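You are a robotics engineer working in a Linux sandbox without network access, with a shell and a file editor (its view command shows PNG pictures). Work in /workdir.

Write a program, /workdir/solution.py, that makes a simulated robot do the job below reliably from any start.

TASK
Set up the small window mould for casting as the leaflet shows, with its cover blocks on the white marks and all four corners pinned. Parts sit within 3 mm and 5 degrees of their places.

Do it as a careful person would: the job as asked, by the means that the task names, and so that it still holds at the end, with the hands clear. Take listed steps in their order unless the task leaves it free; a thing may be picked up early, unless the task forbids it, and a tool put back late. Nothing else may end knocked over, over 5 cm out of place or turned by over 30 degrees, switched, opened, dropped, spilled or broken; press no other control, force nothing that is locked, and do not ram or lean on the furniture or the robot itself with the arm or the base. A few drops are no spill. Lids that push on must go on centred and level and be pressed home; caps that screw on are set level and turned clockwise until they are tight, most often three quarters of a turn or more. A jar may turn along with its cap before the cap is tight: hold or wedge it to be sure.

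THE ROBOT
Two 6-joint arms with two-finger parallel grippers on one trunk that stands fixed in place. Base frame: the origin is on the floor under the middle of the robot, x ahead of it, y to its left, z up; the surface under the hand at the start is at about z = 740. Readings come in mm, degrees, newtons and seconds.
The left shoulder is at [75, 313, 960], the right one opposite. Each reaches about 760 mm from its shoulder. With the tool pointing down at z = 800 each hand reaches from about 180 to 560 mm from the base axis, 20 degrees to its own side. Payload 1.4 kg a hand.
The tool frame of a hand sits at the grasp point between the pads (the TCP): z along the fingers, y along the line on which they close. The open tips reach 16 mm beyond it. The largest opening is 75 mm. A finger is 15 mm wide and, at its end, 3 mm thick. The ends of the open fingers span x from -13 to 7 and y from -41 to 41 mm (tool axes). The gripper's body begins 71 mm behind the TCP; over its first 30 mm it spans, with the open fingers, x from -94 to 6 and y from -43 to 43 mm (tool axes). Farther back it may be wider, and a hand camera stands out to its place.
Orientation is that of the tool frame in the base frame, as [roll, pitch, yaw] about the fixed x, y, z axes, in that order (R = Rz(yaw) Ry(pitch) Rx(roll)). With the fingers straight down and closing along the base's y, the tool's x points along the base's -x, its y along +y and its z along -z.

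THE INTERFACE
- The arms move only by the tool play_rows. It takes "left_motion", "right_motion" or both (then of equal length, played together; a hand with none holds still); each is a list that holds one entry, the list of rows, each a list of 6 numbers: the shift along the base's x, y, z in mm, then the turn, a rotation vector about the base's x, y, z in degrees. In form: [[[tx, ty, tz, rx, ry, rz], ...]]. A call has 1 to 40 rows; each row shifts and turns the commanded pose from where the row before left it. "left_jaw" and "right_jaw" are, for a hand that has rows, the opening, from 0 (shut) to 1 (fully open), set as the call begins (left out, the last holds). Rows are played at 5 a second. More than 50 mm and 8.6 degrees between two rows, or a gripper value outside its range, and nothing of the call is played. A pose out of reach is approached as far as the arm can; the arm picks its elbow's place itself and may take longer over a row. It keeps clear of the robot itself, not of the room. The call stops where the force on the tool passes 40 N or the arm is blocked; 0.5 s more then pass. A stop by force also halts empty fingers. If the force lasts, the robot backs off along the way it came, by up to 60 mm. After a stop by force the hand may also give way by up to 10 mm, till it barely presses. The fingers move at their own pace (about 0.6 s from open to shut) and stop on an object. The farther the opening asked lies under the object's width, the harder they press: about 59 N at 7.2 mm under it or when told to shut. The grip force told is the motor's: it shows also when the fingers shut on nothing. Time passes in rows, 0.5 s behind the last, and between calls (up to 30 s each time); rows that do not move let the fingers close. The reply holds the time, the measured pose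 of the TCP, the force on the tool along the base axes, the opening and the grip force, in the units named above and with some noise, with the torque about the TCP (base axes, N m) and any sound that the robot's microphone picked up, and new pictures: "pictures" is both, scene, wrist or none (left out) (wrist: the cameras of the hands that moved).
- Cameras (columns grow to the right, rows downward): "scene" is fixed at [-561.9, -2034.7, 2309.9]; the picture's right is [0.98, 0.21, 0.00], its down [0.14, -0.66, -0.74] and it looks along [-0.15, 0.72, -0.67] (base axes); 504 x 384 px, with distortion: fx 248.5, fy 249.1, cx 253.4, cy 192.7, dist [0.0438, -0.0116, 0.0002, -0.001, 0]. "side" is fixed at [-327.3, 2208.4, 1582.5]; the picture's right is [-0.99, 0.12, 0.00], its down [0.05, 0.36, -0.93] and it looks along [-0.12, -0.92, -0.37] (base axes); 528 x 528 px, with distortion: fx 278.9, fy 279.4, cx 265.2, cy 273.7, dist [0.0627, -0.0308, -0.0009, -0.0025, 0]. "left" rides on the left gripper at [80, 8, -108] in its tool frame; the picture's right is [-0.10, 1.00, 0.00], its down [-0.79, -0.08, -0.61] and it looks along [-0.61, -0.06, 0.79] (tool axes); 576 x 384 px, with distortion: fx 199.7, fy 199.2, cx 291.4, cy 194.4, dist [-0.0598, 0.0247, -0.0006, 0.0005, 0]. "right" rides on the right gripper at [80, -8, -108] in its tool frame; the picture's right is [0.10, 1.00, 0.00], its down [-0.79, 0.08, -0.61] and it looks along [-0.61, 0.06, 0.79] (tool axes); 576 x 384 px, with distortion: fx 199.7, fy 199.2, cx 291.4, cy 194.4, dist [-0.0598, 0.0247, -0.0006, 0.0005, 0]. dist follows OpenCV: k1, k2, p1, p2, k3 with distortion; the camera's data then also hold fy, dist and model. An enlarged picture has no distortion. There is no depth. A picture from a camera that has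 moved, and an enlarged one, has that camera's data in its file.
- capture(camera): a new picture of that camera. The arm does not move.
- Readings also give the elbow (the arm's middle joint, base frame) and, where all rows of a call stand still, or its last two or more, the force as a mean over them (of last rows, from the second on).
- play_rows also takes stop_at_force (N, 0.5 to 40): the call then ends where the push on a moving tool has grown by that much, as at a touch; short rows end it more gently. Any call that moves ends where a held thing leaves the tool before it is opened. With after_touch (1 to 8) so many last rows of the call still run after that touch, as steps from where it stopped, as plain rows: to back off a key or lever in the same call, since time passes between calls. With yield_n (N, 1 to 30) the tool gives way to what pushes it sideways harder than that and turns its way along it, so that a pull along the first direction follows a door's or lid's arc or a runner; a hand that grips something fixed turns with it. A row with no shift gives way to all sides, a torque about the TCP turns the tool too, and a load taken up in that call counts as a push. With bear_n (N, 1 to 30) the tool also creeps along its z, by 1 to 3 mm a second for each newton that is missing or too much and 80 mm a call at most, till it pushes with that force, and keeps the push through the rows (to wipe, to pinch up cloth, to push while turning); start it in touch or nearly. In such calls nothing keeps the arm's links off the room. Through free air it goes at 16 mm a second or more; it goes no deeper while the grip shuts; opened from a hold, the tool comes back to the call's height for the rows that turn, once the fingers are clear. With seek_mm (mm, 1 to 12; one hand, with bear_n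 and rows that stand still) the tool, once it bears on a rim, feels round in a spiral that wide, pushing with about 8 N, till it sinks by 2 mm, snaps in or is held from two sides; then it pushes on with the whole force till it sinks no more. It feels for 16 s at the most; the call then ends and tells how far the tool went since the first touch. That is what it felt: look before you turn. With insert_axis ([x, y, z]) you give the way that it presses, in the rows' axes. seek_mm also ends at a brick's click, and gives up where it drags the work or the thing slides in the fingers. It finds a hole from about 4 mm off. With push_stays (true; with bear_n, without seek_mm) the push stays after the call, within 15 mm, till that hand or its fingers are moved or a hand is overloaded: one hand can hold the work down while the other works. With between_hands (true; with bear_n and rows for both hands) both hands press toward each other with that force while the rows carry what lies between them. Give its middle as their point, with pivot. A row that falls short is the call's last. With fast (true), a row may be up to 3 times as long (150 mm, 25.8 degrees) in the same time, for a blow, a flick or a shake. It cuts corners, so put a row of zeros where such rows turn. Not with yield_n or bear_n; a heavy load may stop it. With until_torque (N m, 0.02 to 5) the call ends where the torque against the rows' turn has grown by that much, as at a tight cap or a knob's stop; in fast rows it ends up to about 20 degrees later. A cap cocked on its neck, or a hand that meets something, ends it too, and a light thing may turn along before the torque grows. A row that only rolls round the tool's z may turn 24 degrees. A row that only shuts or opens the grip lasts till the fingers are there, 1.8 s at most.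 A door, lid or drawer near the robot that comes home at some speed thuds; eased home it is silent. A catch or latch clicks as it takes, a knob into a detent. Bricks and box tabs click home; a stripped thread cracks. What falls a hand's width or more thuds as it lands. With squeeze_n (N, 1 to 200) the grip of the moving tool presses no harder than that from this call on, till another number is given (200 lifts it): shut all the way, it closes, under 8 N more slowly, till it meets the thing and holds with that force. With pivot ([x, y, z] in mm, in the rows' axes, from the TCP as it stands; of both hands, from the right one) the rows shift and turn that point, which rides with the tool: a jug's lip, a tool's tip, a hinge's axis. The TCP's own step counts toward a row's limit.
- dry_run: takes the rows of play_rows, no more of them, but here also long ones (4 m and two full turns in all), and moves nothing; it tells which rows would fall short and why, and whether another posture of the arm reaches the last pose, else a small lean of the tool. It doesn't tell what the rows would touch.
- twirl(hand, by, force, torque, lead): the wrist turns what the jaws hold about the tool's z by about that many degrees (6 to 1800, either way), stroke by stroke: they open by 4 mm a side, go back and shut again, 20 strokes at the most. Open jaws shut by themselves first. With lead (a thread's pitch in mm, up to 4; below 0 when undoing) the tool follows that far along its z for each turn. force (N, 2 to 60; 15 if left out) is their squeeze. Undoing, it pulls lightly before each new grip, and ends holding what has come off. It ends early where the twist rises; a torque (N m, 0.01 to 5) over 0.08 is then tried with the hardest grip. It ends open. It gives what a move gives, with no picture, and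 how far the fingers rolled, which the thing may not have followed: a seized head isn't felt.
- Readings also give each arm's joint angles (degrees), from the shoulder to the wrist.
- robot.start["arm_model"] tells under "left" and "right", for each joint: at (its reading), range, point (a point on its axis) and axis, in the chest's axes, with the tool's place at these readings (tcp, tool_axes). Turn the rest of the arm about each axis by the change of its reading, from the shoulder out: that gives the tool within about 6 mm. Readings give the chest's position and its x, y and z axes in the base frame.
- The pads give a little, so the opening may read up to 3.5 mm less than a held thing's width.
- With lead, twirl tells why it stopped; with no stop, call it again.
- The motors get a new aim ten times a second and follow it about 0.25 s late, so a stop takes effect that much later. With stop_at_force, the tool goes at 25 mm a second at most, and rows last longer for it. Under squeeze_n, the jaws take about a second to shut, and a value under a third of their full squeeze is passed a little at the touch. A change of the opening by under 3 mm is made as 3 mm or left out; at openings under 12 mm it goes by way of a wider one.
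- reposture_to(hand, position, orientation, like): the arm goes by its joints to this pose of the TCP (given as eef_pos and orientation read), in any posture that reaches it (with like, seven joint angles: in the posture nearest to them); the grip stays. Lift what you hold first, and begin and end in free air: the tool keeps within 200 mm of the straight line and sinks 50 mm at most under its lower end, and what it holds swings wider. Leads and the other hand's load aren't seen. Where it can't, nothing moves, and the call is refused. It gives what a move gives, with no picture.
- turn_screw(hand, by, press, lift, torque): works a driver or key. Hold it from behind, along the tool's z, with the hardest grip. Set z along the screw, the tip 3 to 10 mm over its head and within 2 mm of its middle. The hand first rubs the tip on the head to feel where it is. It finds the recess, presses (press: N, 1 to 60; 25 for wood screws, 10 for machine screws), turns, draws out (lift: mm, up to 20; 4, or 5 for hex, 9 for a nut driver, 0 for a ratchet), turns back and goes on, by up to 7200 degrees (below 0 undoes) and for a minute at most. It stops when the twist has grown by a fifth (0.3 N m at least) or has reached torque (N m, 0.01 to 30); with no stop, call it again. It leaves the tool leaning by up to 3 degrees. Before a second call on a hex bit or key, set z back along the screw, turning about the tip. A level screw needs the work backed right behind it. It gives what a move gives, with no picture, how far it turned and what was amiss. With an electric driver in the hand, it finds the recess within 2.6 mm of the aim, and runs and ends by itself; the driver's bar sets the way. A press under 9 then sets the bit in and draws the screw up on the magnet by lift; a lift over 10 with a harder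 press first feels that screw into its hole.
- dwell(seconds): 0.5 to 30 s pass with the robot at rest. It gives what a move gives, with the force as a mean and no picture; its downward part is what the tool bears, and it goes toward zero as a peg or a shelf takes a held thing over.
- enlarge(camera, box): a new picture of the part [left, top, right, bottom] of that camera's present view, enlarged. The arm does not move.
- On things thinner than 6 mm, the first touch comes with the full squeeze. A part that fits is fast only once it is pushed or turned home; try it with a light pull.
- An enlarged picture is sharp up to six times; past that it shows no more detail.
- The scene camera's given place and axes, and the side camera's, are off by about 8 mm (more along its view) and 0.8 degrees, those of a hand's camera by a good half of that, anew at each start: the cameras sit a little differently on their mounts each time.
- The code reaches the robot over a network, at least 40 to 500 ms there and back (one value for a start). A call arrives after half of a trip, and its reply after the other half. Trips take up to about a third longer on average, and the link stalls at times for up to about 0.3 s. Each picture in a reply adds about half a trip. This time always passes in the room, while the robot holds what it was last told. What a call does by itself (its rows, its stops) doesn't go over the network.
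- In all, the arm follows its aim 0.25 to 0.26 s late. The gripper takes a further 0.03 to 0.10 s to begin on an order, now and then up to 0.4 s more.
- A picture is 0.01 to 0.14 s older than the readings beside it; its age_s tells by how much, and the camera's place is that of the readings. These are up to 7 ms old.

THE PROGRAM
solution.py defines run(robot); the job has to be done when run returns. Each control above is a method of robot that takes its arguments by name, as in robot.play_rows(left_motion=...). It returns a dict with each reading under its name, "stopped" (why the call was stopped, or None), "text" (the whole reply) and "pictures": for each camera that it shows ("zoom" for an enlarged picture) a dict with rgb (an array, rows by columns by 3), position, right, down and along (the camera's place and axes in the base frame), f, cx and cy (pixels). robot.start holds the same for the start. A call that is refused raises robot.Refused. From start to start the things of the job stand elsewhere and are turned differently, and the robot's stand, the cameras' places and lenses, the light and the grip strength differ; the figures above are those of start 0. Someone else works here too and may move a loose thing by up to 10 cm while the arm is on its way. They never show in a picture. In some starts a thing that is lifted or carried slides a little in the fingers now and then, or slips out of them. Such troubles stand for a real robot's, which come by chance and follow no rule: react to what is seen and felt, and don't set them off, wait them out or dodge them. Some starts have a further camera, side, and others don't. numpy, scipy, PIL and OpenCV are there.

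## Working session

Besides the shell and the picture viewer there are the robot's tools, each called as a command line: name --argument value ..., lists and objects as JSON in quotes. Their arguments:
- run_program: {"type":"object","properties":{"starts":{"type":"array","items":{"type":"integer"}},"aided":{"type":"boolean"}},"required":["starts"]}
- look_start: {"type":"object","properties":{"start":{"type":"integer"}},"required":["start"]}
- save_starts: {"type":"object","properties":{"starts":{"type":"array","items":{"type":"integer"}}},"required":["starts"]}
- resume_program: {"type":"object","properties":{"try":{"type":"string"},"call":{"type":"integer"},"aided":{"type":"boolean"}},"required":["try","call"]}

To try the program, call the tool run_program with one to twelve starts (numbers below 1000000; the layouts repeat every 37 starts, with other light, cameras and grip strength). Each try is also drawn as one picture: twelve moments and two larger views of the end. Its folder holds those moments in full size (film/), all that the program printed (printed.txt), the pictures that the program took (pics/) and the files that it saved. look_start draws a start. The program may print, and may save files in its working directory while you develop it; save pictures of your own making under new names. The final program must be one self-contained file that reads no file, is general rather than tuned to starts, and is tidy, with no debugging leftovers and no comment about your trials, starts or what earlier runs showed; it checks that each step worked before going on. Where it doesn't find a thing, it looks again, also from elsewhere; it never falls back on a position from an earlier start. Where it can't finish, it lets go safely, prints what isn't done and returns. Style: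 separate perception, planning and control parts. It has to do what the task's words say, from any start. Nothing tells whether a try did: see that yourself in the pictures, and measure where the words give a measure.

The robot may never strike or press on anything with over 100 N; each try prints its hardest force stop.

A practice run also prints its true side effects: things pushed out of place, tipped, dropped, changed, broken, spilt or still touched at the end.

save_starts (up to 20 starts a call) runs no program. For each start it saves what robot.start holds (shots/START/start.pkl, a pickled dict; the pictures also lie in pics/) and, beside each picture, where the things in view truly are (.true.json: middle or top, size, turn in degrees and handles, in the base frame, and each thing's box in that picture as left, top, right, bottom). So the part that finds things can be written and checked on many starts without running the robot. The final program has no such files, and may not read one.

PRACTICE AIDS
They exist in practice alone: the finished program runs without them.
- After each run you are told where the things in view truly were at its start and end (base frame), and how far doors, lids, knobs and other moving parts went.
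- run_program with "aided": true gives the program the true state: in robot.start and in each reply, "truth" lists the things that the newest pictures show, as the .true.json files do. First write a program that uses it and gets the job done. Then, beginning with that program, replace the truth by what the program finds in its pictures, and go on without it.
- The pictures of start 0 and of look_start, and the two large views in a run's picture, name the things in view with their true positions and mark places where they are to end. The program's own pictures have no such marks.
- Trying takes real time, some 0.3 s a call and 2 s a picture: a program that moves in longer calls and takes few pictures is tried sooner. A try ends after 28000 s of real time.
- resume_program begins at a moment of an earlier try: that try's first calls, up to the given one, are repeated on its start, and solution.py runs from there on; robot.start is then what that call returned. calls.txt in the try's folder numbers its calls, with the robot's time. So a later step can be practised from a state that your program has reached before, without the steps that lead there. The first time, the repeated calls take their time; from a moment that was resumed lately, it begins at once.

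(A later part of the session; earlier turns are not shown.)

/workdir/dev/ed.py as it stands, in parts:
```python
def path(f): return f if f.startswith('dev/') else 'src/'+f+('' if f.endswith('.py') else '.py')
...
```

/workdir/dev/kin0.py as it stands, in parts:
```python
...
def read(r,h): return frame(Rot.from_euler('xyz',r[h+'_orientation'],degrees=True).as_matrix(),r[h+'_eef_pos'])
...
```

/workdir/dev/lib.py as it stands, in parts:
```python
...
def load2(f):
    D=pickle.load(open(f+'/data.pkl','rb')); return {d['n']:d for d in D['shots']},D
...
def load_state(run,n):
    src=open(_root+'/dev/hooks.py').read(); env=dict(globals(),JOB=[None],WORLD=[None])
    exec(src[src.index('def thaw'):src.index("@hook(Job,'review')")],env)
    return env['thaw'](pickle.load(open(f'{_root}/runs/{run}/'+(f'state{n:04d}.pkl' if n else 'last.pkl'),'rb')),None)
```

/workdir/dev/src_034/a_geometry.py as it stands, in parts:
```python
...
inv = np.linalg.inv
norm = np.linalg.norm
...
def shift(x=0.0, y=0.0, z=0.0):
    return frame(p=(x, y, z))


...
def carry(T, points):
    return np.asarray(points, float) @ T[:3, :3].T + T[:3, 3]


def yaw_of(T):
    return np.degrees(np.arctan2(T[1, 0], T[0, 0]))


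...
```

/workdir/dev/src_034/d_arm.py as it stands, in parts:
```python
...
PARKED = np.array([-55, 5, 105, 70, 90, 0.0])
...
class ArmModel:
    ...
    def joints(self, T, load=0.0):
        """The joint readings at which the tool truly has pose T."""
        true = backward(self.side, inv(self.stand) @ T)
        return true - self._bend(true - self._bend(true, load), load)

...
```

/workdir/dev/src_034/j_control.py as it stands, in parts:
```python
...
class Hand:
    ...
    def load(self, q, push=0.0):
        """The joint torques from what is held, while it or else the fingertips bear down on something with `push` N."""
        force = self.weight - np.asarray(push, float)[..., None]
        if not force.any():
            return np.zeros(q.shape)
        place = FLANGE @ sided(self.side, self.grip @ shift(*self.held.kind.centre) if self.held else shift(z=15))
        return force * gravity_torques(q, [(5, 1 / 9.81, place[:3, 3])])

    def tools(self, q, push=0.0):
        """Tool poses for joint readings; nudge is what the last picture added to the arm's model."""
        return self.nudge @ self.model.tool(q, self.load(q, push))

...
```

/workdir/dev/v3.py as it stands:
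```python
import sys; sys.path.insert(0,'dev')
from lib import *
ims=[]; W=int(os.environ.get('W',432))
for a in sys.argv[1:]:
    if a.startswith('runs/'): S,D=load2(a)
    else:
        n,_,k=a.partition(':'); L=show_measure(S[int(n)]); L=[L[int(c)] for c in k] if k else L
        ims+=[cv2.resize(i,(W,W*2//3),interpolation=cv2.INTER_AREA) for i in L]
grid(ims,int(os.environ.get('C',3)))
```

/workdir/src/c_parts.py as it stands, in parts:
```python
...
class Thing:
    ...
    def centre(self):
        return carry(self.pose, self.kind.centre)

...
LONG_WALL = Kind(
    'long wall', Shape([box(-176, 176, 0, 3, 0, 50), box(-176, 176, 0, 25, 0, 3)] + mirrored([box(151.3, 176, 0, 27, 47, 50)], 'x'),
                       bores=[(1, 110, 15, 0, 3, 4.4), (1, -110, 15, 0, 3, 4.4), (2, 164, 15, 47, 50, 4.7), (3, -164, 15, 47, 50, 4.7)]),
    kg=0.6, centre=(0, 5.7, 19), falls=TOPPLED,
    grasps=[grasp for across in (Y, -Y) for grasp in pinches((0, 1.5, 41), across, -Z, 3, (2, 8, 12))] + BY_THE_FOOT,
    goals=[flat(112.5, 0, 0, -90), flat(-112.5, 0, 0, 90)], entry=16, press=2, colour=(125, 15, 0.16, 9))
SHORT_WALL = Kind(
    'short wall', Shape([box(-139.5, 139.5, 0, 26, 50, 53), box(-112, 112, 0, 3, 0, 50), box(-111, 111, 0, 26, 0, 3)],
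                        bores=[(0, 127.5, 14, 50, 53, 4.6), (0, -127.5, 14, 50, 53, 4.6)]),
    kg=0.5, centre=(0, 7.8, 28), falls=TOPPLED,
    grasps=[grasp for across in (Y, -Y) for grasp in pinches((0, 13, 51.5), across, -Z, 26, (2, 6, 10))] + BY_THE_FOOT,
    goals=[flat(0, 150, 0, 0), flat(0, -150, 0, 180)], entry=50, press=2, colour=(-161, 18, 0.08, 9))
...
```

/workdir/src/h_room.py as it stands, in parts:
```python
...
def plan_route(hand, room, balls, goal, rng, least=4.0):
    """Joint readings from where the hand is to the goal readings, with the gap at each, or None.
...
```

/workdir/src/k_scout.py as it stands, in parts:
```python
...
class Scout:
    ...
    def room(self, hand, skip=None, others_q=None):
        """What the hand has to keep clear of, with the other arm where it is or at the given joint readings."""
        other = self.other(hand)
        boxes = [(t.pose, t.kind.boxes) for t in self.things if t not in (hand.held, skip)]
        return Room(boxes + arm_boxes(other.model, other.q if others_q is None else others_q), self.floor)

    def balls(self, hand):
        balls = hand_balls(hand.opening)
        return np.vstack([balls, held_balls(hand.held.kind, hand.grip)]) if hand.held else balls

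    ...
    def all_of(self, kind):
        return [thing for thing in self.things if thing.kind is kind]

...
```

```bash
cd /workdir; cat runs/036_start3/log.txt | cut -c1-220; sed -n 1,75p src/d_arm.py
```

```text
POSE (92, 100, 50) [42.3 63.6 53.6 25.4 94.9  7.1] [0. 0. 0. 0. 0. 0.]
    settle 78 x1 [ 0.6  1.   0.6  0.1 -0.2 -0.2]
   [0.07, 0.11, -0.28, -0.02, 0.19, 0.15] [0.06, 0.12, -0.34, 0.02, 0.08, 0.14] [0.06, 0.12, -0.34, 0.02, 0.08, 0.14] [0.06, 0.08, -0.22, -0.01, 0.15, 0.12]
    settle 81 x1 [-1.1  0.2 -0.3 -0.1  0.1  0.1]
   [0.08, -0.11, 0.24, -0.04, -0.03, -0.05] [0.03, -0.06, 0.17, -0.01, 0.0, -0.01] [0.03, -0.06, 0.17, -0.01, 0.0, -0.01] [0.12, -0.0, -0.03, -0.05, 0.13, 0.09]
    settle 84 x1 [ 0.4 -1.3 -3.6 -0.1  0.3 -0.1]
   [-0.14, 0.39, -0.06, -0.05, -0.1, 0.03] [-0.18, 0.28, 0.11, -0.22, -0.22, -0.01] [-0.18, 0.32, 0.01, -0.16, -0.22, -0.01] [0.01, 0.31, -0.07, -0.08, 0.05, 0.11]
    settle 87 x1 [-0.  -0.4  0.2 -0.  -0.  -0.1]
   [-0.01, -0.11, 0.17, -0.06, 0.05, 0.03] [0.02, -0.12, 0.1, 0.02, 0.07, 0.05] [0.02, -0.07, 0.0, 0.07, 0.07, 0.06] [-0.0, 0.23, 0.06, -0.13, 0.09, 0.13]
POSE (250, -200, 50) [42.2 63.4 53.3 25.2 94.8  7.2] [-0.   0.2  0.1 -0.1  0.1  0.1]
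EXC Trouble("a pose is out of the right arm's reach") ['run:2545', 'experiment:2561', 'settle:1806', 'glide:1800']
calls 89 t 309.5 cpu 0 placed 0
wall {'play_rows': 11, 'nplay_rows': 14}
# ============================================================================ the arm's model

LINKS = (((60, -300, 960), 2), ((20, 0, 0), 1), ((0, 0, 264), 1), ((-60, 0, 245), 1), ((0, 0, 74), 0), ((0, 0, 0), 1))
FLANGE = frame(rot('x', -90), (44, 166.3, 0))
LIMITS = np.array([(-145, 170), (-85, 115), (25, 172), (-86, 86), (4, 176), (-116, 116)], float)
LINK_MASSES = ((1, 1.47, (0, 0, 132)), (2, 1.0, (-55, 0, 122)), (3, 0.47, (-20, 0, 55)), (4, 0.4, (0, 0, 0)),
               (5, 0.9, (4, 76, 0)))
MIRROR = np.outer([1, -1, 1, 1], [1, -1, 1, 1])
SIDES = ('left', 'right')
PARKED = np.array([-55, 5, 105, 70, 90, 0.0])


def link_frames(q):
    """The frames of the right arm's six links for joint angles q (any leading dimensions)."""
    cos, sin = np.cos(np.radians(q)), np.sin(np.radians(q))
    T, frames = np.eye(4), []
    for j, (place, axis) in enumerate(LINKS):
        A = np.empty(q.shape[:-1] + (4, 4))
        A[...] = frame(p=place)
        a, b = (axis + 1) % 3, (axis + 2) % 3
        A[..., a, a], A[..., b, b], A[..., b, a], A[..., a, b] = cos[..., j], cos[..., j], sin[..., j], -sin[..., j]
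        T = T @ A
        frames.append(T)
    return frames


def sided(side, T):
    """The left arm is the mirror image of the right one."""
    return T * MIRROR if side == 'left' else T


def forward(side, q):
    return sided(side, link_frames(q)[-1] @ FLANGE)


def backward(side, T):
    """Joint angles, elbow up, for tool poses; NaN where the arm is too short."""
    T = sided(side, T)
    wrist = T[..., :3, 3] - 44 * T[..., :3, 0] - 166.3 * T[..., :3, 2] - LINKS[0][0]
    q1 = np.arctan2(wrist[..., 1], wrist[..., 0])
    (xx, xy, xz), (zx, zy, zz) = ((np.cos(q1) * v[..., 0] + np.sin(q1) * v[..., 1],
                                   np.cos(q1) * v[..., 1] - np.sin(q1) * v[..., 0], v[..., 2])
                                  for v in (T[..., 0], T[..., 2]))
    q5 = np.arccos(np.clip(zy, -1, 1))
    pitch = np.arctan2(zx, zz) % (2 * np.pi)
    q6 = np.arctan2(np.sin(q5) * xy - np.cos(q5) * (np.sin(pitch) * xx + np.cos(pitch) * xz),
                    np.cos(pitch) * xx - np.sin(pitch) * xz)
    out = np.hypot(wrist[..., 0], wrist[..., 1]) - 20 - 74 * np.sin(pitch)
    up = wrist[..., 2] - 74 * np.cos(pitch)
    upper, fore = 264, np.hypot(60, 245)
    bend = (out ** 2 + up ** 2 - upper ** 2 - fore ** 2) / (2 * upper * fore)
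    bend = np.where(np.abs(bend) < 1, np.arccos(np.clip(bend, -1, 1)), np.nan)
    q2 = np.arctan2(out, up) - np.arctan2(fore * np.sin(bend), upper + fore * np.cos(bend))
    q3 = bend + np.arctan2(60, 245)
    return np.degrees(np.stack([q1, q2, q3, pitch - q2 - q3, q5, q6], -1))


def slack(q):
    """How many degrees the joints are from their nearest limit; very negative if out of reach."""
    return np.nan_to_num(np.minimum(q - LIMITS[:, 0], LIMITS[:, 1] - q), nan=-99).min(-1)


def gravity_torques(q, masses):
    """N m on each joint from masses given as (link, kg, place on that link)."""
    frames = link_frames(q)
    torques, moment, carried = np.zeros(q.shape), 0.0, 0.0
    for j in range(5, 0, -1):
        for _, mass, place in (entry for entry in masses if entry[0] == j):
            moment, carried = moment + mass * (frames[j][..., :2, :3] @ place + frames[j][..., :2, 3]), carried + mass
        arm, axis = moment - carried * frames[j][..., :2, 3], frames[j][..., :2, LINKS[j][1]]
        torques[..., j] = 0.00981 * (axis[..., 1] * arm[..., 0] - axis[..., 0] * arm[..., 1])
    return torques


class ArmModel:
```

```bash
cd /workdir; grep -H -B3 "not where it was" runs/0{28,29,30,31,32,33,34,35}_*/log.txt | grep -E "measure|not where|picked" | cut -c1-200 | head -50; cat src/f_shots.py | sed -n 95,279p
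```

```text
runs/028_start13/log.txt-      measure n340 sup0.06 sc-63 d[0.1 2.5 0.  0.  0.1 7.1] sig[1.  1.2 0.3] cam[-0.1 -0.4 -0.2]
runs/028_start13/log.txt:a cover block is not where it was
runs/028_start14/log.txt-      measure n104 sup0.43 sc5 d[ 7.5  1.  -4.   0.2 -0.2 -0.5] sig[0.2 1.3 1.2] cam[-0.  0.  0.] err[ 5.7 -0.5 -0.3] yaw-0 tilt1
runs/028_start14/log.txt:a cover block is not where it was
runs/028_start17/log.txt-STOP 493 stopped in row 13 (right hand): the held thing left the tool; the commanded pose is now the measured one
runs/028_start17/log.txt-the right arm stopped: stopped in row 13 (right hand): the held thing left the tool; the commanded pose is now the measured one
runs/028_start17/log.txt:a ribbed rod is not where it was
runs/028_start17/log.txt-      measure n158 sup0.89 sc-0 d[-3.8 -0.  -0.   0.  -0.   0.2] sig[0.2 3.  0.3] cam[-0.  0.  0.] err[-2.8 -2.8  5.9] yaw-1 tilt155
runs/028_start17/log.txt:a ribbed rod is not where it was
runs/028_start17/log.txt-      measure n165 sup0.59 sc-2 d[-1.3 -0.  -0.  -0.  -0.  -0. ] sig[0.1 3.  0.3] cam[ 0. -0.  0.] err[-1.7  1.8  5.9] yaw-1 tilt155
runs/028_start17/log.txt:a ribbed rod is not where it was
runs/028_start17/log.txt-      measure n166 sup0.66 sc-2 d[-2.6 -0.  -0.  -0.  -0.   0. ] sig[0.2 3.  0.3] cam[ 0. -0.  0.] err[-3.2  0.8  6. ] yaw0 tilt158
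runs/028_start17/log.txt:a ribbed rod is not where it was
runs/028_start17/log.txt-      measure n163 sup0.64 sc-2 d[-1.6 -0.   0.  -0.   0.  -0. ] sig[0.2 3.  0.3] cam[ 0. -0. -0.] err[-3.1 -4.   5.9] yaw0 tilt158
runs/028_start17/log.txt:a ribbed rod is not where it was
runs/028_start17/log.txt-      measure n158 sup0.85 sc-1 d[-1.3  0.  -0.   0.  -0.  -0.1] sig[0.2 3.  0.3] cam[-0.  0.  0.] err[-2.8 -4.7  6.1] yaw0 tilt158
runs/028_start17/log.txt:a ribbed rod is not where it was
runs/028_start17/log.txt-      measure n158 sup0.80 sc-1 d[-2.4  0.  -0.1  0.1 -0.  -0.1] sig[0.2 3.  0.3] cam[-0.  0.  0.] err[-2.5 -5.   6.2] yaw0 tilt161
runs/028_start17/log.txt:a ribbed rod is not where it was
runs/028_start17/log.txt-      measure n163 sup0.44 sc-2 d[ 1.7  1.5  0.   0.  -0.1  0.9] sig[1.1 0.1 0.3] cam[ 0. -0. -0.] err[2.6 1.9 1.5] yaw1 tilt23
runs/028_start17/log.txt:a grille bar is not where it was
runs/028_start17/log.txt-      measure n116 sup0.52 sc1 d[ 4.5  1.4 -4.1 -0.2 -7.1 -0.6] sig[0.2 0.2 2. ] cam[-0.  0. -0.] err[-27.3   1.4  -9.6] yaw-1 tilt23
runs/028_start17/log.txt-      measure n184 sup0.28 sc-6 d[ 8.2  0.5 -5.5  0.1  7.2  0.7] sig[0.1 0.2 0.3] cam[-0. -0. -0.] err[-19.1   1.9 -15.2] yaw0 tilt23
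runs/028_start17/log.txt:a grille bar is not where it was
runs/028_start21/log.txt-      measure n103 sup0.96 sc-0 d[ -0.2  -0.7 -10.    7.4  -0.4  -0.7] sig[0.3 3.9 2.4] cam[-0. -0.  0.] err[ -0.1  -3.7 -11.2] yaw-1 tilt18
runs/028_start21/log.txt-      measure n375 sup0.40 sc-0 d[-0.   3.  -0.3 -3.1 -0.2  0.3] sig[0.1 0.4 0.3] cam[-0.  0. -0.] err[ -0.1  -0.8 -12.5] yaw-0 tilt18
runs/028_start21/log.txt:a ribbed rod is not where it was
runs/028_start22/log.txt-      measure n347 sup0.96 sc143 d[-1.1 -2.   0.  -0.   0.2  1. ] sig[0.2 0.2 0.2] cam[-0.  0. -0.] err[-0.7 -0.4  0.5] yaw-0 tilt0
runs/028_start22/log.txt:a cover block is not where it was
runs/028_start22/log.txt-      measure n103 sup0.81 sc-0 d[-0.5  2.1 -4.7 13.9 -0.2 -0.3] sig[0.2 3.9 2.6] cam[0. 0. 0.] err[-0.9  4.6 -5.9] yaw-1 tilt17
runs/028_start22/log.txt-      measure n87 sup0.45 sc1 d[ -0.4 -12.   -7.1  -5.4  -0.    0.5] sig[0.2 1.5 1.2] cam[0. 0. 0.] err[ -1.3  -7.4 -14. ] yaw-1 tilt17
runs/028_start22/log.txt:a ribbed rod is not where it was
runs/028_start23/log.txt-      measure n90 sup0.99 sc-0 d[-1.9  2.4 -7.6 10.5  0.2 -2.5] sig[0.6 4.  2.5] cam[ 0. -0. -0.] err[ -2.1   3.7 -10.9] yaw-3 tilt44
runs/028_start23/log.txt-      measure n118 sup0.25 sc-2 d[ 0.9 -7.6  3.7  2.7  0.1 -0.6] sig[0.3 3.8 1. ] cam[-0. -0.  0.] err[-1.2 -3.9 -7.1] yaw-3 tilt44
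runs/028_start23/log.txt:a ribbed rod is not where it was
runs/028_start26/log.txt-      measure n74 sup0.30 sc-1 d[-0.2 -3.5  0.   0.  -0.   1.7] sig[3.  0.7 0.3] cam[ 0.   0.2 -0.2] err[ 1.1 -2.9 -0.1] yaw2 tilt0
runs/028_start26/log.txt:a ribbed rod is not where it was
runs/028_start26/log.txt-      measure n105 sup1.00 sc0 d[ -0.8  -3.6  -9.3 -12.2  -0.4   1.4] sig[0.3 4.  2.5] cam[ 0. -0. -0.] err[ -1.1  -8.5 -16.7] yaw1 tilt18
runs/028_start26/log.txt-      measure n186 sup0.43 sc-0 d[ 0.  -4.7  0.4  1.6 -0.4 -0.1] sig[0.2 2.1 0.9] cam[ 0. -0.  0.] err[ -1.1 -13.2 -16.3] yaw1 tilt18
runs/028_start26/log.txt:a ribbed rod is not where it was
runs/032_start0/log.txt-STOP 232 stopped in row 5 (left hand): the held thing left the tool; the commanded pose is now the measured one
runs/032_start0/log.txt-the left arm stopped: stopped in row 5 (left hand): the held thing left the tool; the commanded pose is now the measured one
runs/032_start0/log.txt:a short wall is not where it was
runs/032_start0/log.txt-      measure n105 sup0.87 sc35 d[ 1.1  2.  -4.9 -1.1 -0.3 -0.4] sig[0.3 0.4 1.1] cam[0. 0. 0.] err[ 1.4  1.6 -8.2] yaw10 tilt1
runs/032_start0/log.txt-      measure n139 sup0.36 sc2 d[ 0.3  0.2 -0.7  0.1  0.1  0.2] sig[0.1 0.2 0.3] cam[-0.2  0.2 -0. ] err[ 1.7  1.8 -8.9] yaw11 tilt1
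runs/032_start0/log.txt:a corner pin is not where it was
runs/032_start0/log.txt-      measure n140 sup0.88 sc47 d[ 0.1 -6.2 -7.3  0.  -1.6 -0.6] sig[0.1 0.6 0.7] cam[ 0. -0.  0.] err[-0.8 -3.8 -8.1] yaw27 tilt2
runs/032_start0/log.txt-      measure n174 sup0.34 sc-1 d[ 0.4 -0.1 -0.1  0.1  0.2 -0.5] sig[0.1 0.1 0.2] cam[-0.3  0.3  0. ] err[-0.4 -3.9 -8.2] yaw27 tilt2
runs/032_start0/log.txt:a corner pin is not where it was
runs/032_start0/log.txt-STOP 839 stopped in row 2 (left hand): the held thing left the tool; the commanded pose is now the measured one
    ground = cv2.medianBlur(white.astype(np.uint8), 41).astype(np.float32)
    count, labels, stats, centres = cv2.connectedComponentsWithStats(((white > 1.45 * ground + 10) & (white > 110)).astype(np.uint8))
    found = []
    for i in (i for i in range(1, count) if stats[i, 4] >= 12):
        p = shot.on_level(centres[i] + np.array([(0, 0), (1, 0), (0, 1)]), level)
        area = stats[i, 4] * norm(np.cross(p[1] - p[0], p[2] - p[0]))
        patch = (labels == i).astype(np.uint8)
        rim = cv2.dilate(patch, np.ones((13, 13))) > cv2.dilate(patch, np.ones((5, 5)))
        dark = np.percentile(white[rim], 80) / np.percentile(white[patch > 0], 70)
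        if 150 < area < 1500 and dark < 0.68 and norm(p[0, :2] - shot.camera[:2, 3]) < 700:
            found.append((min(area, 700) * (1 - dark), p[0, :2]))
    return [place for _, place in sorted(found, key=lambda mark: -mark[0])]


def find_mould(shot):
    """The mould's pose, from pairs of white marks checked by its edges, or None."""
    marks, guesses = white_marks(shot, 0.0)[:5], []
    for (a, b), (i, j) in itertools.product(itertools.combinations(marks, 2), itertools.permutations(range(4), 2)):
        span = MARKS[j] - MARKS[i]
        if i < 2 and abs(norm(b - a) / norm(span) - 1) < 0.13:
            yaw = np.degrees(np.arctan2(*(b - a)[::-1]) - np.arctan2(*span[::-1]))
            pose = flat(*((a + b) / 2 - rot('z', yaw)[:2, :2] @ (MARKS[i] + MARKS[j]) / 2), 0, wrap(yaw, 180))
            places = carry(pose, np.c_[MARKS, np.zeros(4)])[:, :2]
            guesses.append((sum(max(0, 1 - norm(places - mark, axis=1).min() / 35) for mark in marks), pose))
    for _, pose in sorted(guesses, key=lambda guess: -guess[0])[:8]:
        for spread in ([8, 8, 10, 2.5, 2.5, 3], [3, 3, 4, 1, 1, 1]):
            seen = inv(shot.camera) @ pose
            fit = Fit(shot.sights(MOULD.shape, lambda x: seen @ twist(x), shot.hands, gap=4), spread_of(spread))
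            pose = pose @ twist(fit.x)
        if fit.support > 0.62 and fit.count > 150:
            return pose
    return None


def fix_camera(shot, things, widen=2.0):
    """Measures the camera's place against the mould and the parts that are in it. Tells whether that worked."""
    marks = [t for t in things if t.kind is MOULD or (t.goal is not None and t.kind in (FRAME, LONG_WALL, SHORT_WALL))]
    cov = shot.cov * widen ** 2
    for _ in range(2 if np.sqrt(np.trace(cov[:3, :3])) > 12 else 1):
        back = inv(shot.camera)
        sights = [sight for t in marks for sight in shot.sights(
            t.kind.shape, lambda x, seen=back @ t.pose: inv(twist(x)) @ seen, shot.blockers(things, t), gap=4)]
        fit = Fit(sights, cov)
        if fit.count < 80 or fit.support < 0.45:
            return False
        shot.camera, shot.cov = shot.camera @ twist(fit.x), fit.cov
        cov = np.diag([2, 2, 2, 0.6, 0.6, 0.6]) ** 2
    return True


def nudged(pose, centre, x):
    """The pose, shifted and turned about the centre by a twist along the world's axes."""
    return shift(*centre) @ twist(x) @ shift(*-centre) @ pose


def is_standing_pin(thing):
    return thing.kind is PIN and lean_of(thing.pose) < 20


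def spread_of(sigmas, axes=np.eye(3)):
    """The covariance of a twist along the world's axes, from standard deviations along other axes."""
    root = np.kron(np.eye(2), axes) * (np.array(sigmas) + 0.01)
    return root @ root.T


def doubt(cov):
    """The standard deviation of a place, in the direction in which it is known worst."""
    return np.sqrt(np.linalg.eigvalsh(cov[:3, :3])[-1])


def fit_thing(shots, thing, things, cov, search):
    """The Fit of a twist about the thing's centre that lays it on the shots' edges."""
    pose, centre = thing.pose, thing.centre
    return Fit([sight for shot in shots for sight in shot.sights(
        thing.kind.shape, lambda x, back=inv(shot.camera): back @ nudged(pose, centre, x), shot.blockers(things, thing),
        gap=2.0 if thing.kind.small else 3.0)], cov, search)


def best_fit(shots, thing, things, cov, starts):
    """Gives the thing the pose that explains the edges best. Returns the Fit and the start that led there.

    A wide search can be lured away by strong edges nearby, so a narrow one is a rival to it.
    """
    tried = []
    for start, shares in [(starts[0], (0.1, 0.1))] + [(start, (1.0, 0.16)) for start in starts]:
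        thing.pose = start
        for share, search in zip(shares, (True, False)):
            fit = fit_thing(shots, thing, things, share * cov, search)
            thing.pose = nudged(thing.pose, thing.centre, fit.x)
        tried.append((fit, start, thing.pose))
        if len(starts) == 1 and thing.kind.small and fit.support > 0.88:
            break
    fit, start, thing.pose = max(tried, key=lambda entry: entry[0].score)
    return fit, start


def rival_poses(thing, slides=(0,), turned=True):
    """Poses that a rough sighting leaves open: slid along the thing's length, or turned where it rests."""
    kind, yaws = thing.kind, (0,)
    if turned and kind.small and not is_standing_pin(thing):
        yaws = range(0, 180 if kind is BLOCK else 360, 30)
    elif turned and len(kind.symmetries) == 1:
        yaws = (0, 180)
    return [nudged(thing.pose @ shift(slide), carry(thing.pose, kind.middle), (0, 0, 0, 0, 0, yaw))
            for slide in (slides if kind in (LONG_WALL, SHORT_WALL) else (0,)) for yaw in yaws]


def tumbled_poses(thing):
    """The poses of a small thing in all the ways it can lie at its place; the rival poses of a large one."""
    kind = thing.kind
    if not kind.small:
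        return rival_poses(thing, (0, -12, 12))
    place = np.r_[carry(thing.pose, kind.middle)[:2], carry(thing.pose, kind.painted.corners)[:, 2].min()]
    poses = [thing.pose]
    for rest, yaw in itertools.product(kind.lies, range(0, 360, 30)):
        pose = flat(*place, yaw) @ shift(*-carry(rest, kind.middle)[:2]) @ rest
        if all(Thing(kind, pose).misfit(other)[1] > 5 for other in poses):
            poses.append(pose)
    return poses


def slipped_poses(thing, tool):
    """The poses of a held thing after it has slid or turned between the pads."""
    pads = tool @ shift(z=11)
    return [pads @ frame(rot('y', turn), (x, 0, z)) @ inv(pads) @ thing.pose
            for turn, x, z in itertools.product((0, 14, -14, 28, -28), (0, 7, -7), (0, 7, -7))]


def bar_ends(shot, thing, things):
    """For each end of a round bar that the shot shows: how far along its axis it is off, and the variance of that.

    The end is where the bar's side stops looking as it does farther in.
    """
    half, radius = thing.kind.shape.corners[:, :2].max(0)
    eye, beyond = carry(inv(thing.pose), shot.camera[:3, 3]), np.arange(-70, 36, 0.25)
    angles = np.arctan2(eye[2], eye[1]) + np.radians(np.linspace(-36, 36, 5))
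    for sign in (1, -1):
        side = np.stack(np.broadcast_arrays(sign * (half + beyond[:, None]), radius * np.cos(angles), radius * np.sin(angles)), -1)
        side = carry(thing.pose, side)
        unhidden, found = shot.shows(side[:, 2], things, thing), []
        for view in shot.views:
            local = carry(inv(view.stated) @ shot.views[0].stated @ inv(shot.camera), side)
            seen, pixels = unhidden & view.shows(local[:, 2]), view.project(local)
            red, green, blue = np.log(view.colours(pixels) + 8).transpose(2, 0, 1)
            looks = ndimage.gaussian_filter1d(np.dstack([red - green, blue - green, green / 4]), 1.5, axis=0)
            end = -18.0
            for _ in range(2):
                inner = seen & (beyond < end - 3) & (beyond > end - 30)
                if inner.sum() < 30:
                    break
                unlike = norm(looks - np.median(looks[inner], axis=0), axis=2).mean(1)
                evidence = np.clip(1 - unlike / (2 * np.percentile(unlike[inner], 75) + 0.035), -0.7, 0.7) * seen
                total = np.cumsum(evidence)
                k = np.argmax(total)
                end = beyond[k]
            else:
                if 40 < k < len(beyond) - 24 and seen[k - 16:k + 16].all() and total[k] - total[k + 20] > 4:
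                    mm_per_pixel = 0.25 / norm(pixels[k + 1, 2] - pixels[k, 2])
                    face = radius * max(sign * eye[0] - half, 0) / norm(eye[1:])
                    found.append((sign * (end - face), 0.3 + mm_per_pixel ** 2 + face ** 2))
        if found:
            yield min(found, key=lambda entry: entry[1])


def measure(shot, thing, things, cov, starts=None):
    """Corrects the thing's pose, whose covariance is cov, and the camera's by the edges of one shot.

    What the picture shows of their relative pose is shared out by how uncertain each is.
    Returns the Fit and the thing's new covariance.
    """
    A = adjoint(shift(*-thing.centre) @ shot.camera)
    both = cov + A @ shot.cov @ A.T
    fit, start = best_fit([shot], thing, things, both, starts or [thing.pose])
    seen, centre, gain = thing.pose, carry(start, thing.kind.centre), cov @ inv(both)
    thing.pose = nudged(start, centre, gain @ np.r_[thing.centre - centre, step(start, seen)[3:]])
    shot.camera = thing.pose @ inv(seen) @ shot.camera
    cov = cov - gain @ cov + gain @ inv(inv(both) + fit.information) @ gain.T
    ends = np.array(list(bar_ends(shot, thing, things) if thing.kind.shape.endless else ()))
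    if len(ends):
        slide, weight = np.average(ends[:, 0], weights=1 / ends[:, 1], returned=True)
        along = np.r_[thing.pose[:3, 0], 0, 0, 0]
        gain = cov @ along / (along @ both @ along + 1 / weight + (np.var(ends[:, 0]) if len(ends) == 2 else 1.5))
        thing.pose, cov = thing.pose @ shift(gain @ along * slide), cov - np.outer(gain, along @ cov)
    return fit, cov
```

```bash
cd /workdir; export OMP_NUM_THREADS=1; cat > dev/q2.py <<'EOF'
import sys,re; sys.path.insert(0,'dev')
from lib import *
TN={'cover block':'cover block','ribbed rod':'ribbed rod','grille bar':'short grille bar','core frame':'core frame','long wall':'long mould wall','short wall':'short mould wall','corner pin':'corner pin'}
CNT={'cover block':4,'ribbed rod':2,'short grille bar':4,'corner pin':4,'long mould wall':2,'short mould wall':2}
for f in sorted(glob.glob('runs/02[5-9]_*')+glob.glob('runs/03[0-5]_*')):
    if not os.path.exists(f+'/data.pkl') or not os.path.exists(f+'/log.txt'): continue
    try: D=pickle.load(open(f+'/data.pkl','rb'))
    except Exception as e: continue
    moves=[(int(m[1]),TN.get(m[2])) for m in re.finditer(r'MOVE (\d+) (\w+ \w+)',open(f+'/log.txt').read())]
    seen=collections.defaultdict(list); out=[]
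    for d in D['shots']:
        for t in d.get('truth') or []:
            c=np.array(t['centre']); L=seen[t['name']]
            if any(norm(c-p)<6 for p in L): continue
            L.append(c); cur=[k for n,k in moves if n<=d['n']]
            if len(L)>CNT.get(t['name'],1) and (not cur or cur[-1]!=t['name']) and t['name'] not in cur: out.append((d['n'],t['name'],c.tolist(),round(min(norm(c-p) for p in L[:-1]))))
    print(f[5:],len(moves),out[:4])
EOF
python dev/q2.py
```

```text
025_start12 1 []
025_start6 1 []
026_start12 3 []
027_start6 0 []
028_start13 14 []
028_start14 2 []
028_start17 25 []
028_start18 4 []
028_start21 9 []
028_start22 7 []
028_start23 6 []
028_start26 7 []
029_start18 1 []
030_start18 1 []
031_start18 0 []
032_start0 28 []
032_start4 4 []
032_start6 32 []
032_start9 14 []
033_start12 28 []
033_start3 27 []
033_start5 16 []
033_start9 15 []
034_start5 0 []
035_start15 31 []
035_start3 4 [(125, 'short grille bar', [381.0, -317.0, 762.0], 14), (125, 'short grille bar', [380.0, -362.0, 762.0], 21), (125, 'short grille bar', [341.0, -381.0, 762.0], 43), (125, 'short grille bar', [303.0, -402.0, 762.0], 43)]
035_start5 6 []
035_start9 31 [(480, 'short mould wall', [369.0, 253.0, 755.0], 37)]
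```

```bash
cd /workdir; export OMP_NUM_THREADS=1; ls runs/035_start9/state04*; cat > dev/q2.py <<'EOF'
import sys,re; sys.path.insert(0,'dev')
from lib import *
J=load_state('035_start9',463); S,D=load2('runs/035_start9')
hand=J.hands[0]; J.hands[1].q=PARKED
d=S[480]; kind,grip=d['held']; wall=min(J.all_of(LONG_WALL),key=lambda t:norm(t.centre[:2]-(7,344)))
d0=S[471]; P=d0['measures'][-1]['after']; print(P[:3,3],yaw_of(P),[ (t.pose[:3,3],yaw_of(t.pose)) for t in J.all_of(SHORT_WALL)])
hand.held,hand.grip=wall,grip; hand.q=hand.joints(shift(z=18)@P@inv(grip))
for seed in range(4):
    qs,gaps=plan_route(hand,J.room(hand),J.balls(hand),d['q'],np.random.default_rng(seed))
    T=hand.tools(qs); print(gaps.round().astype(int).tolist()); print([carry(t@grip,(0,0,0)).round().astype(int).tolist() for t in T[::4]])
EOF
python dev/q2.py
```

```text
runs/035_start9/state0403.pkl
runs/035_start9/state0434.pkl
runs/035_start9/state0463.pkl
runs/035_start9/state0492.pkl
[  7.06 337.82  -5.  ] 1.9000626637886937 [(array([-25.52, 209.95,  -5.  ]), np.float64(1.8983275222444203)), (array([-10.12, 277.72,  -5.  ]), np.float64(0.7397541398296089))]
[14, 14, 15, 17, 19, 13, 9, 8, 12, 17, 23, 25, 25, 25, 25, 25, 25, 25, 25, 25, 25, 25, 25, 25, 25, 25, 25, 25, 25, 25, 25, 25, 25, 25, 25, 25, 25, 25, 25, 25, 25, 25, 25, 25, 25, 25, 25, 25, 25, 25, 25, 25, 25, 25, 25, 25, 25, 25, 25, 25, 25, 25, 25, 25, 25, 25, 25, 25, 25, 25, 25, 24, 22, 20, 17, 16, 14, 12, 10, 10, 13, 17, 22, 21, 22, 23, 24, 22, 20, 18, 16, 14, 12, 10, 8, 8, 10, 11, 13, 15, 17, 17, 15, 14, 14, 14, 14, 14, 12, 7]
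[[7, 338, 13], [9, 335, 36], [10, 332, 60], [10, 328, 84], [9, 326, 102], [19, 310, 100], [29, 294, 98], [39, 278, 97], [48, 261, 96], [57, 244, 95], [65, 226, 94], [72, 208, 93], [79, 190, 93], [85, 171, 93], [91, 152, 93], [95, 133, 93], [103, 123, 90], [115, 113, 82], [127, 103, 75], [139, 92, 68], [150, 81, 61], [161, 70, 53], [171, 59, 46], [181, 48, 40], [185, 41, 37], [185, 32, 38], [186, 32, 25], [185, 32, 7]]
[14, 15, 16, 17, 19, 21, 24, 25, 25, 25, 24, 17, 11, 5, 4, 5, 6, 6, 7, 8, 10, 11, 14, 13, 14, 16, 17, 18, 20, 21, 23, 25, 25, 25, 25, 25, 25, 25, 25, 25, 25, 25, 25, 25, 25, 25, 25, 25, 25, 25, 25, 25, 25, 25, 25, 25, 25, 25, 25, 25, 25, 25, 25, 25, 25, 25, 25, 25, 25, 25, 25, 25, 25, 25, 24, 21, 19, 16, 14, 14, 11, 9, 8, 10, 14, 20, 22, 23, 25, 25, 25, 23, 20, 19, 17, 16, 16, 17, 17, 15, 14, 14, 14, 14, 14, 12, 7]
[[7, 338, 13], [7, 338, 30], [7, 338, 48], [15, 325, 52], [24, 308, 57], [33, 290, 63], [41, 272, 68], [48, 253, 75], [55, 234, 81], [60, 215, 88], [65, 196, 95], [68, 176, 102], [71, 157, 110], [72, 137, 118], [78, 128, 115], [90, 118, 107], [101, 109, 99], [112, 99, 91], [123, 90, 83], [134, 81, 75], [144, 71, 68], [154, 62, 60], [164, 53, 53], [174, 43, 46], [183, 34, 40], [186, 32, 29], [186, 32, 12]]
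[14, 15, 15, 17, 18, 20, 23, 25, 25, 25, 25, 25, 25, 25, 25, 25, 25, 25, 25, 25, 25, 25, 25, 25, 25, 25, 25, 25, 25, 25, 25, 25, 25, 25, 25, 25, 25, 25, 25, 25, 25, 25, 25, 25, 25, 25, 25, 25, 25, 25, 25, 25, 25, 25, 25, 25, 25, 25, 25, 25, 25, 25, 25, 25, 25, 25, 25, 25, 25, 25, 25, 25, 25, 25, 25, 25, 25, 25, 25, 25, 25, 25, 25, 25, 25, 25, 24, 23, 23, 24, 25, 25, 25, 25, 25, 25, 25, 25, 25, 25, 24, 22, 20, 18, 16, 14, 15, 17, 17, 15, 14, 14, 14, 14, 14, 12, 7]
[[7, 338, 13], [13, 338, 29], [18, 338, 46], [15, 338, 60], [10, 338, 79], [9, 335, 88], [19, 323, 87], [29, 311, 86], [38, 298, 86], [47, 286, 86], [57, 273, 86], [66, 260, 86], [75, 247, 86], [83, 234, 87], [92, 221, 88], [100, 207, 89], [108, 194, 90], [115, 181, 92], [123, 167, 93], [130, 154, 95], [137, 143, 89], [146, 127, 81], [155, 112, 73], [162, 95, 66], [170, 79, 58], [176, 62, 51], [182, 45, 43], [185, 32, 38], [186, 32, 20], [185, 32, 3]]
[14, 14, 14, 15, 15, 16, 17, 18, 19, 20, 21, 23, 23, 25, 22, 17, 13, 9, 8, 11, 14, 17, 20, 23, 25, 25, 25, 25, 25, 25, 25, 25, 25, 25, 25, 25, 25, 25, 25, 25, 25, 25, 25, 25, 25, 25, 25, 25, 25, 25, 25, 25, 25, 25, 25, 25, 25, 25, 25, 25, 25, 25, 25, 25, 25, 25, 25, 25, 25, 25, 25, 25, 25, 25, 25, 25, 25, 25, 25, 25, 22, 20, 19, 18, 19, 21, 23, 25, 25, 25, 25, 25, 25, 25, 25, 25, 24, 22, 20, 18, 16, 15, 15, 17, 17, 15, 14, 14, 14, 14, 14, 12, 7]
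[[7, 338, 13], [17, 338, 22], [26, 338, 31], [32, 338, 38], [38, 337, 50], [43, 336, 62], [48, 335, 75], [53, 331, 82], [60, 315, 86], [68, 299, 91], [74, 283, 95], [81, 267, 100], [87, 250, 105], [92, 234, 110], [97, 217, 115], [100, 205, 120], [111, 190, 111], [121, 176, 103], [131, 160, 95], [140, 145, 87], [149, 129, 79], [157, 113, 72], [164, 96, 64], [171, 79, 57], [177, 62, 50], [182, 45, 43], [185, 32, 38], [186, 32, 20], [185, 32, 3]]
```

```bash
cd /workdir; export OMP_NUM_THREADS=1; W=576 C=2 python dev/v3.py runs/035_start9 800 810; cat src/e_edges.py | sed -n 60,190p
```

```text
    pose(x) is the shape's pose in the camera's frame for the unknowns x, the last of which is its swell;
    blockers are (shape, pose in the camera's frame, margin) of whatever may hide it.
    """

    def __init__(self, view, shape, pose, blockers=(), gap=3.0):
        self.view, self.shape, self.pose, self.gap = view, shape, pose, gap
        middle = carry(pose(np.zeros(7)), shape.middle)
        self.blockers = [(other, inv(place), margin) for other, place, margin in blockers
                         if may_hide(carry(place, other.middle), other.radius, middle, shape.radius + 25)]

    def choose(self, x):
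        """Picks the edge points that are in sight, a few pixels apart."""
        shape, view, T = self.shape, self.view, self.pose(x)
        eye = inv(T)[:3, 3]
        to_eye = eye - shape.points
        front1, front2 = (to_eye * shape.face1).sum(1) > 0, (to_eye * shape.face2).sum(1) > 0
        index = np.flatnonzero(shape.drawn | np.where(shape.smooth, front1 != front2, front1 | front2))
        points = carry(T, shape.points[index])
        along = view.project(points + 0.1 * shape.tangents[index] @ T[:3, :3].T) - view.project(points)
        keep = view.shows(points) & (shape.lot[index] < 10 * norm(along, axis=1) * shape.length[index] / self.gap)
        keep[keep] = ~shape.hides(eye, shape.points[index[keep]])
        for other, back, margin in self.blockers:
            if keep.any():
                keep[keep] = ~other.hides(back[:3, 3], carry(back, points[keep]), margin)
        self.index, self.along = index[keep], unit(along[keep])
        self.normal = self.along[:, ::-1] * (1, -1)
        return len(self.index)

    def slopes(self, x, steps):
        """Puts the chosen points where the unknowns x have them. Returns the pixels that each step moves them across their edges."""
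        points, outward = self.shape.points[self.index], self.shape.outward[self.index]
        pixels = self.view.project(np.array([carry(self.pose(y), points + y[-1] * outward) for y in (x, *(x + 0.01 * steps))]))
        self.pixels = pixels[0]
        return ((pixels[1:] - self.pixels) * self.normal).sum(2).T / 0.01

    def scan(self, reach):
        """Sharp edges within reach pixels to either side of each point: strength and exact offset."""
        s = np.arange(-reach - 3, reach + 4, dtype=float)
        line = self.pixels[:, None] + s[None, :, None] * self.normal[:, None]
        profile = sum(self.view.colours(line + k * self.along[:, None]) for k in (-2, -1, 0, 1, 2)) / 5
        slope = norm(profile[:, 2:] - profile[:, :-2], axis=2) / 2
        left, middle, right = slope[:, 1:-3], slope[:, 2:-2], slope[:, 3:-1]
        sharp = middle - 0.7 * np.minimum(slope[:, :-4], slope[:, 4:]) - 0.8
        inside = ((line[:, 3:-3] > 1) & (line[:, 3:-3] < (self.view.width - 2, self.view.height - 2))).all(2)
        peak = (middle > left) & (middle >= right) & (sharp > 0) & inside
        strength = np.where(peak, sharp ** 2 / (sharp ** 2 + 9), 0)
        exact = s[3:-3] + 0.5 * (left - right) / np.minimum(left - 2 * middle + right, -1e-6)
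        return strength, np.where(peak, exact, 1e3)


class Fit:
    """The unknowns that lay the shapes' edges on the pictures' edges, under a Gaussian prior.

    support is the share of the edge points that were found. score tells rival poses apart; in it
    the edges along a slender thing count little, since they fit wherever it lies along them.
    """

    EDGE_NOISE = 0.9
    INDEPENDENT_POINTS = 150

    def __init__(self, sights, cov, search=True):
        self.root = block_diag(np.linalg.cholesky(cov), 1.0)
        self.sights, self.count, self.support, self.score = sights, 0, 0.0, 0.0
        self.z, self.data = np.zeros(7), np.zeros((7, 7))
        if search and self._linearise():
            self._search()
        if self._linearise():
            self._refine(1.6)
            self._linearise(choose=False)
            self._refine(0.8)
        self.x = (self.root @ self.z)[:6]
        self.cov = (self.root @ inv(self.data + np.eye(7)) @ self.root.T)[:6, :6]
        self.information = inv(self.cov) - inv(cov)

    def _linearise(self, choose=True):
        x = self.root @ self.z
        if choose:
            self.seen = [sight for sight in self.sights if sight.choose(x)]
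        if self.seen:
            self.jacobian = np.vstack([sight.slopes(x, self.root.T) for sight in self.seen])
        return bool(self.seen)

    def _scan(self, reach):
        found = [sight.scan(reach) for sight in self.seen]
        return np.vstack([f[0] for f in found]), np.vstack([f[1] for f in found])

    def _search(self):
        """Annealed random search over the prior, on the edge profiles."""
        spread = np.percentile(norm(self.jacobian, axis=1), 85)
        reach = int(np.clip(3 * spread + 2, 4, 40))
        strength = self._scan(reach)[0]
        rng = np.random.default_rng(0)
        rows = rng.permutation(len(strength))[:300]
        strength, J = strength[rows], self.jacobian[rows].astype(np.float32)
        starts = np.arange(len(J), dtype=np.int32) * (2 * reach + 3)
        metric = J.T @ J / len(J)
        best, radius = np.zeros((1, 7)), 3 * spread + 1
        blur = max(spread / 3, 0.9)
        while True:
            taps = np.arange(-int(3 * blur), int(3 * blur) + 1)
            near = ndimage.grey_dilation(np.log(strength + 1e-3), structure=-0.5 * (taps[None] / blur) ** 2)
            table = np.pad(np.exp(near), ((0, 0), (1, 1))).astype(np.float32)
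            scatter = np.linalg.cholesky(inv(np.eye(7) + metric / radius ** 2))
            trials = best[rng.integers(len(best), size=1500)] + rng.normal(size=(1500, 7)) @ scatter.T
            trials = np.vstack([best, trials])
            column = np.clip(trials.astype(np.float32) @ J.T + (reach + 1.5), 0, 2 * reach + 2).astype(np.int32)
            score = table.take(column + starts).mean(1) - 0.002 * (trials ** 2).sum(1)
            best = trials[np.argsort(-score)[:40]]
            if radius < 0.5:
                break
            radius, blur = min(radius / 2, blur), max(blur / 1.7, 0.9)
        self.z = best[0]

    def _refine(self, width):
        strength, exact = self._scan(4)
        J, rows, moved = self.jacobian, np.arange(len(exact)), np.zeros(7)
        roughness = J[:, -1] ** 2
        for share in (1.5, 1.2, 1, 1, 1, 1):
            miss = exact - (J @ moved)[:, None]
            weight = strength * np.exp(-0.5 * miss ** 2 / ((share * width) ** 2 + roughness[:, None] / 2))
            pick = weight.argmax(1)
            weight, miss = weight[rows, pick], np.clip(miss[rows, pick], -9, 9)
            trust = weight / (self.EDGE_NOISE ** 2 + roughness) / max(weight.sum() / self.INDEPENDENT_POINTS, 1)
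            self.data = J.T @ (J * trust[:, None])
            moved = moved + np.linalg.solve(self.data + np.eye(7), J.T @ (trust * miss) - self.z - moved)
        self.z = self.z + moved
        lengthwise = np.concatenate([sight.shape.lengthwise[sight.index] for sight in self.seen])
        self.count, self.support = len(weight), np.mean(weight > 0.3)
        self.score = np.where(lengthwise, 0.1 * np.minimum(weight - 0.3, 0), np.minimum(weight, 0.7) - 0.25).sum()
```

View /workdir/pics/mont.png

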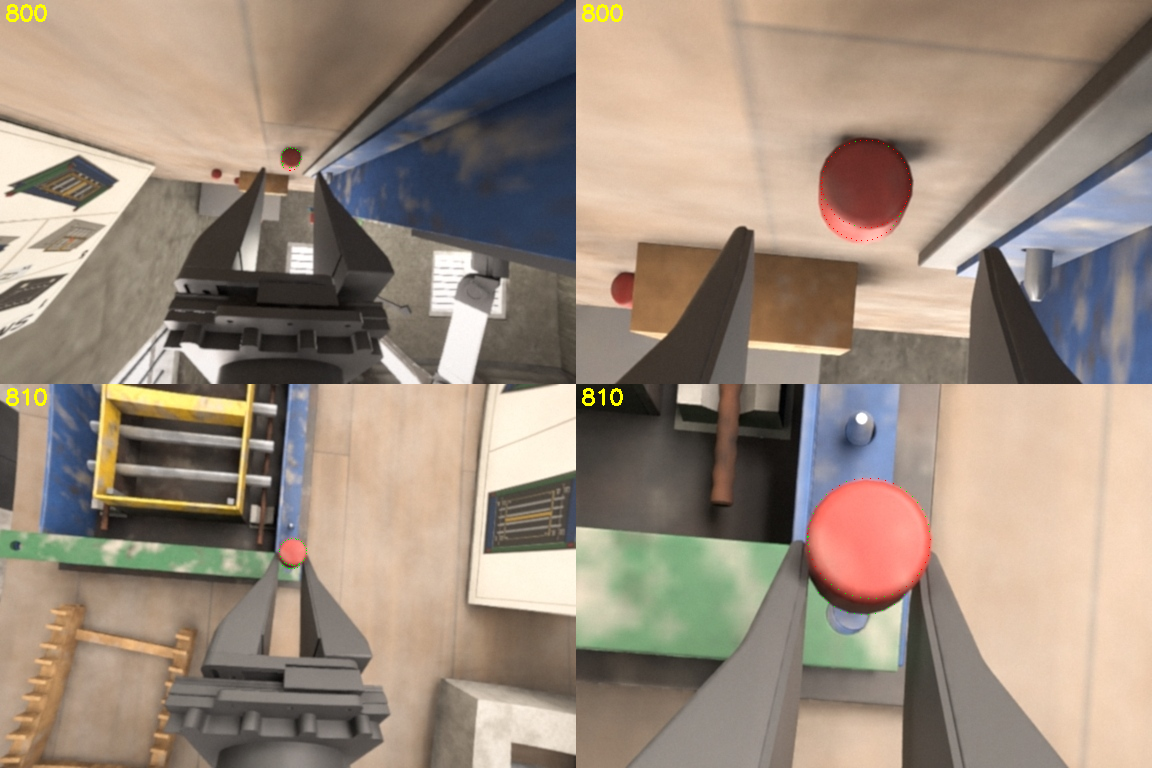

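```bash
cd /workdir; cat > dev/q2.py <<'EOF'
import json,glob,numpy as np
for s in range(37):
    seen={}
    for f in glob.glob(f'shots/{s}/pics/*.true.json'):
        for t in json.load(open(f))['things']: seen[(t['name'],tuple(t['centre']))]=t
    T=list(seen.values()); m=[t for t in T if t['name']=='mould pallet']
    if not m: print(s,'no mould'); continue
    m=np.array(m[0]['centre'][:2]); out=f'{s} m{m.astype(int).tolist()}'
    for t in T:
        c=np.array(t['centre']); r=min(np.hypot(*(c[:2]-(60,sy))) for sy in (300,-300))
        if t['name'] in('cast ventilator','leaflet'): out+=f" {t['name'][:4]}{(c[:2]-m).astype(int).tolist()}y{t['yaw']:.0f}"+(str(t['size']) if s==0 else '')
        if t['name'] in('cover block','corner pin') and r>672: out+=f" | {t['name'].split()[1]} {r:.0f}@{(c[:2]-m).astype(int).tolist()}"
    print(out)
EOF
python dev/q2.py; ls runs/035_start5/pics | tail -12
```

```text
0 no mould
1 no mould
2 no mould
3 no mould
4 no mould
5 no mould
6 no mould
7 no mould
8 no mould
9 no mould
10 no mould
11 no mould
12 no mould
13 no mould
14 no mould
15 no mould
16 no mould
17 no mould
18 no mould
19 no mould
20 no mould
21 no mould
22 no mould
23 no mould
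24 no mould
25 no mould
26 no mould
27 no mould
28 no mould
29 no mould
30 no mould
31 no mould
32 no mould
33 no mould
34 no mould
35 no mould
36 no mould
386_left.json
386_left.png
389_left.json
389_left.png
392_right.json
392_right.png
393_zoom.json
393_zoom.png
395_right.json
395_right.png
396_zoom.json
396_zoom.png
```

```bash
cd /workdir; export OMP_NUM_THREADS=1; W=576 C=2 python dev/v3.py runs/035_start5 236:0 343:0 runs/035_start15 961:0 999:0
```

```text
(no output)
```

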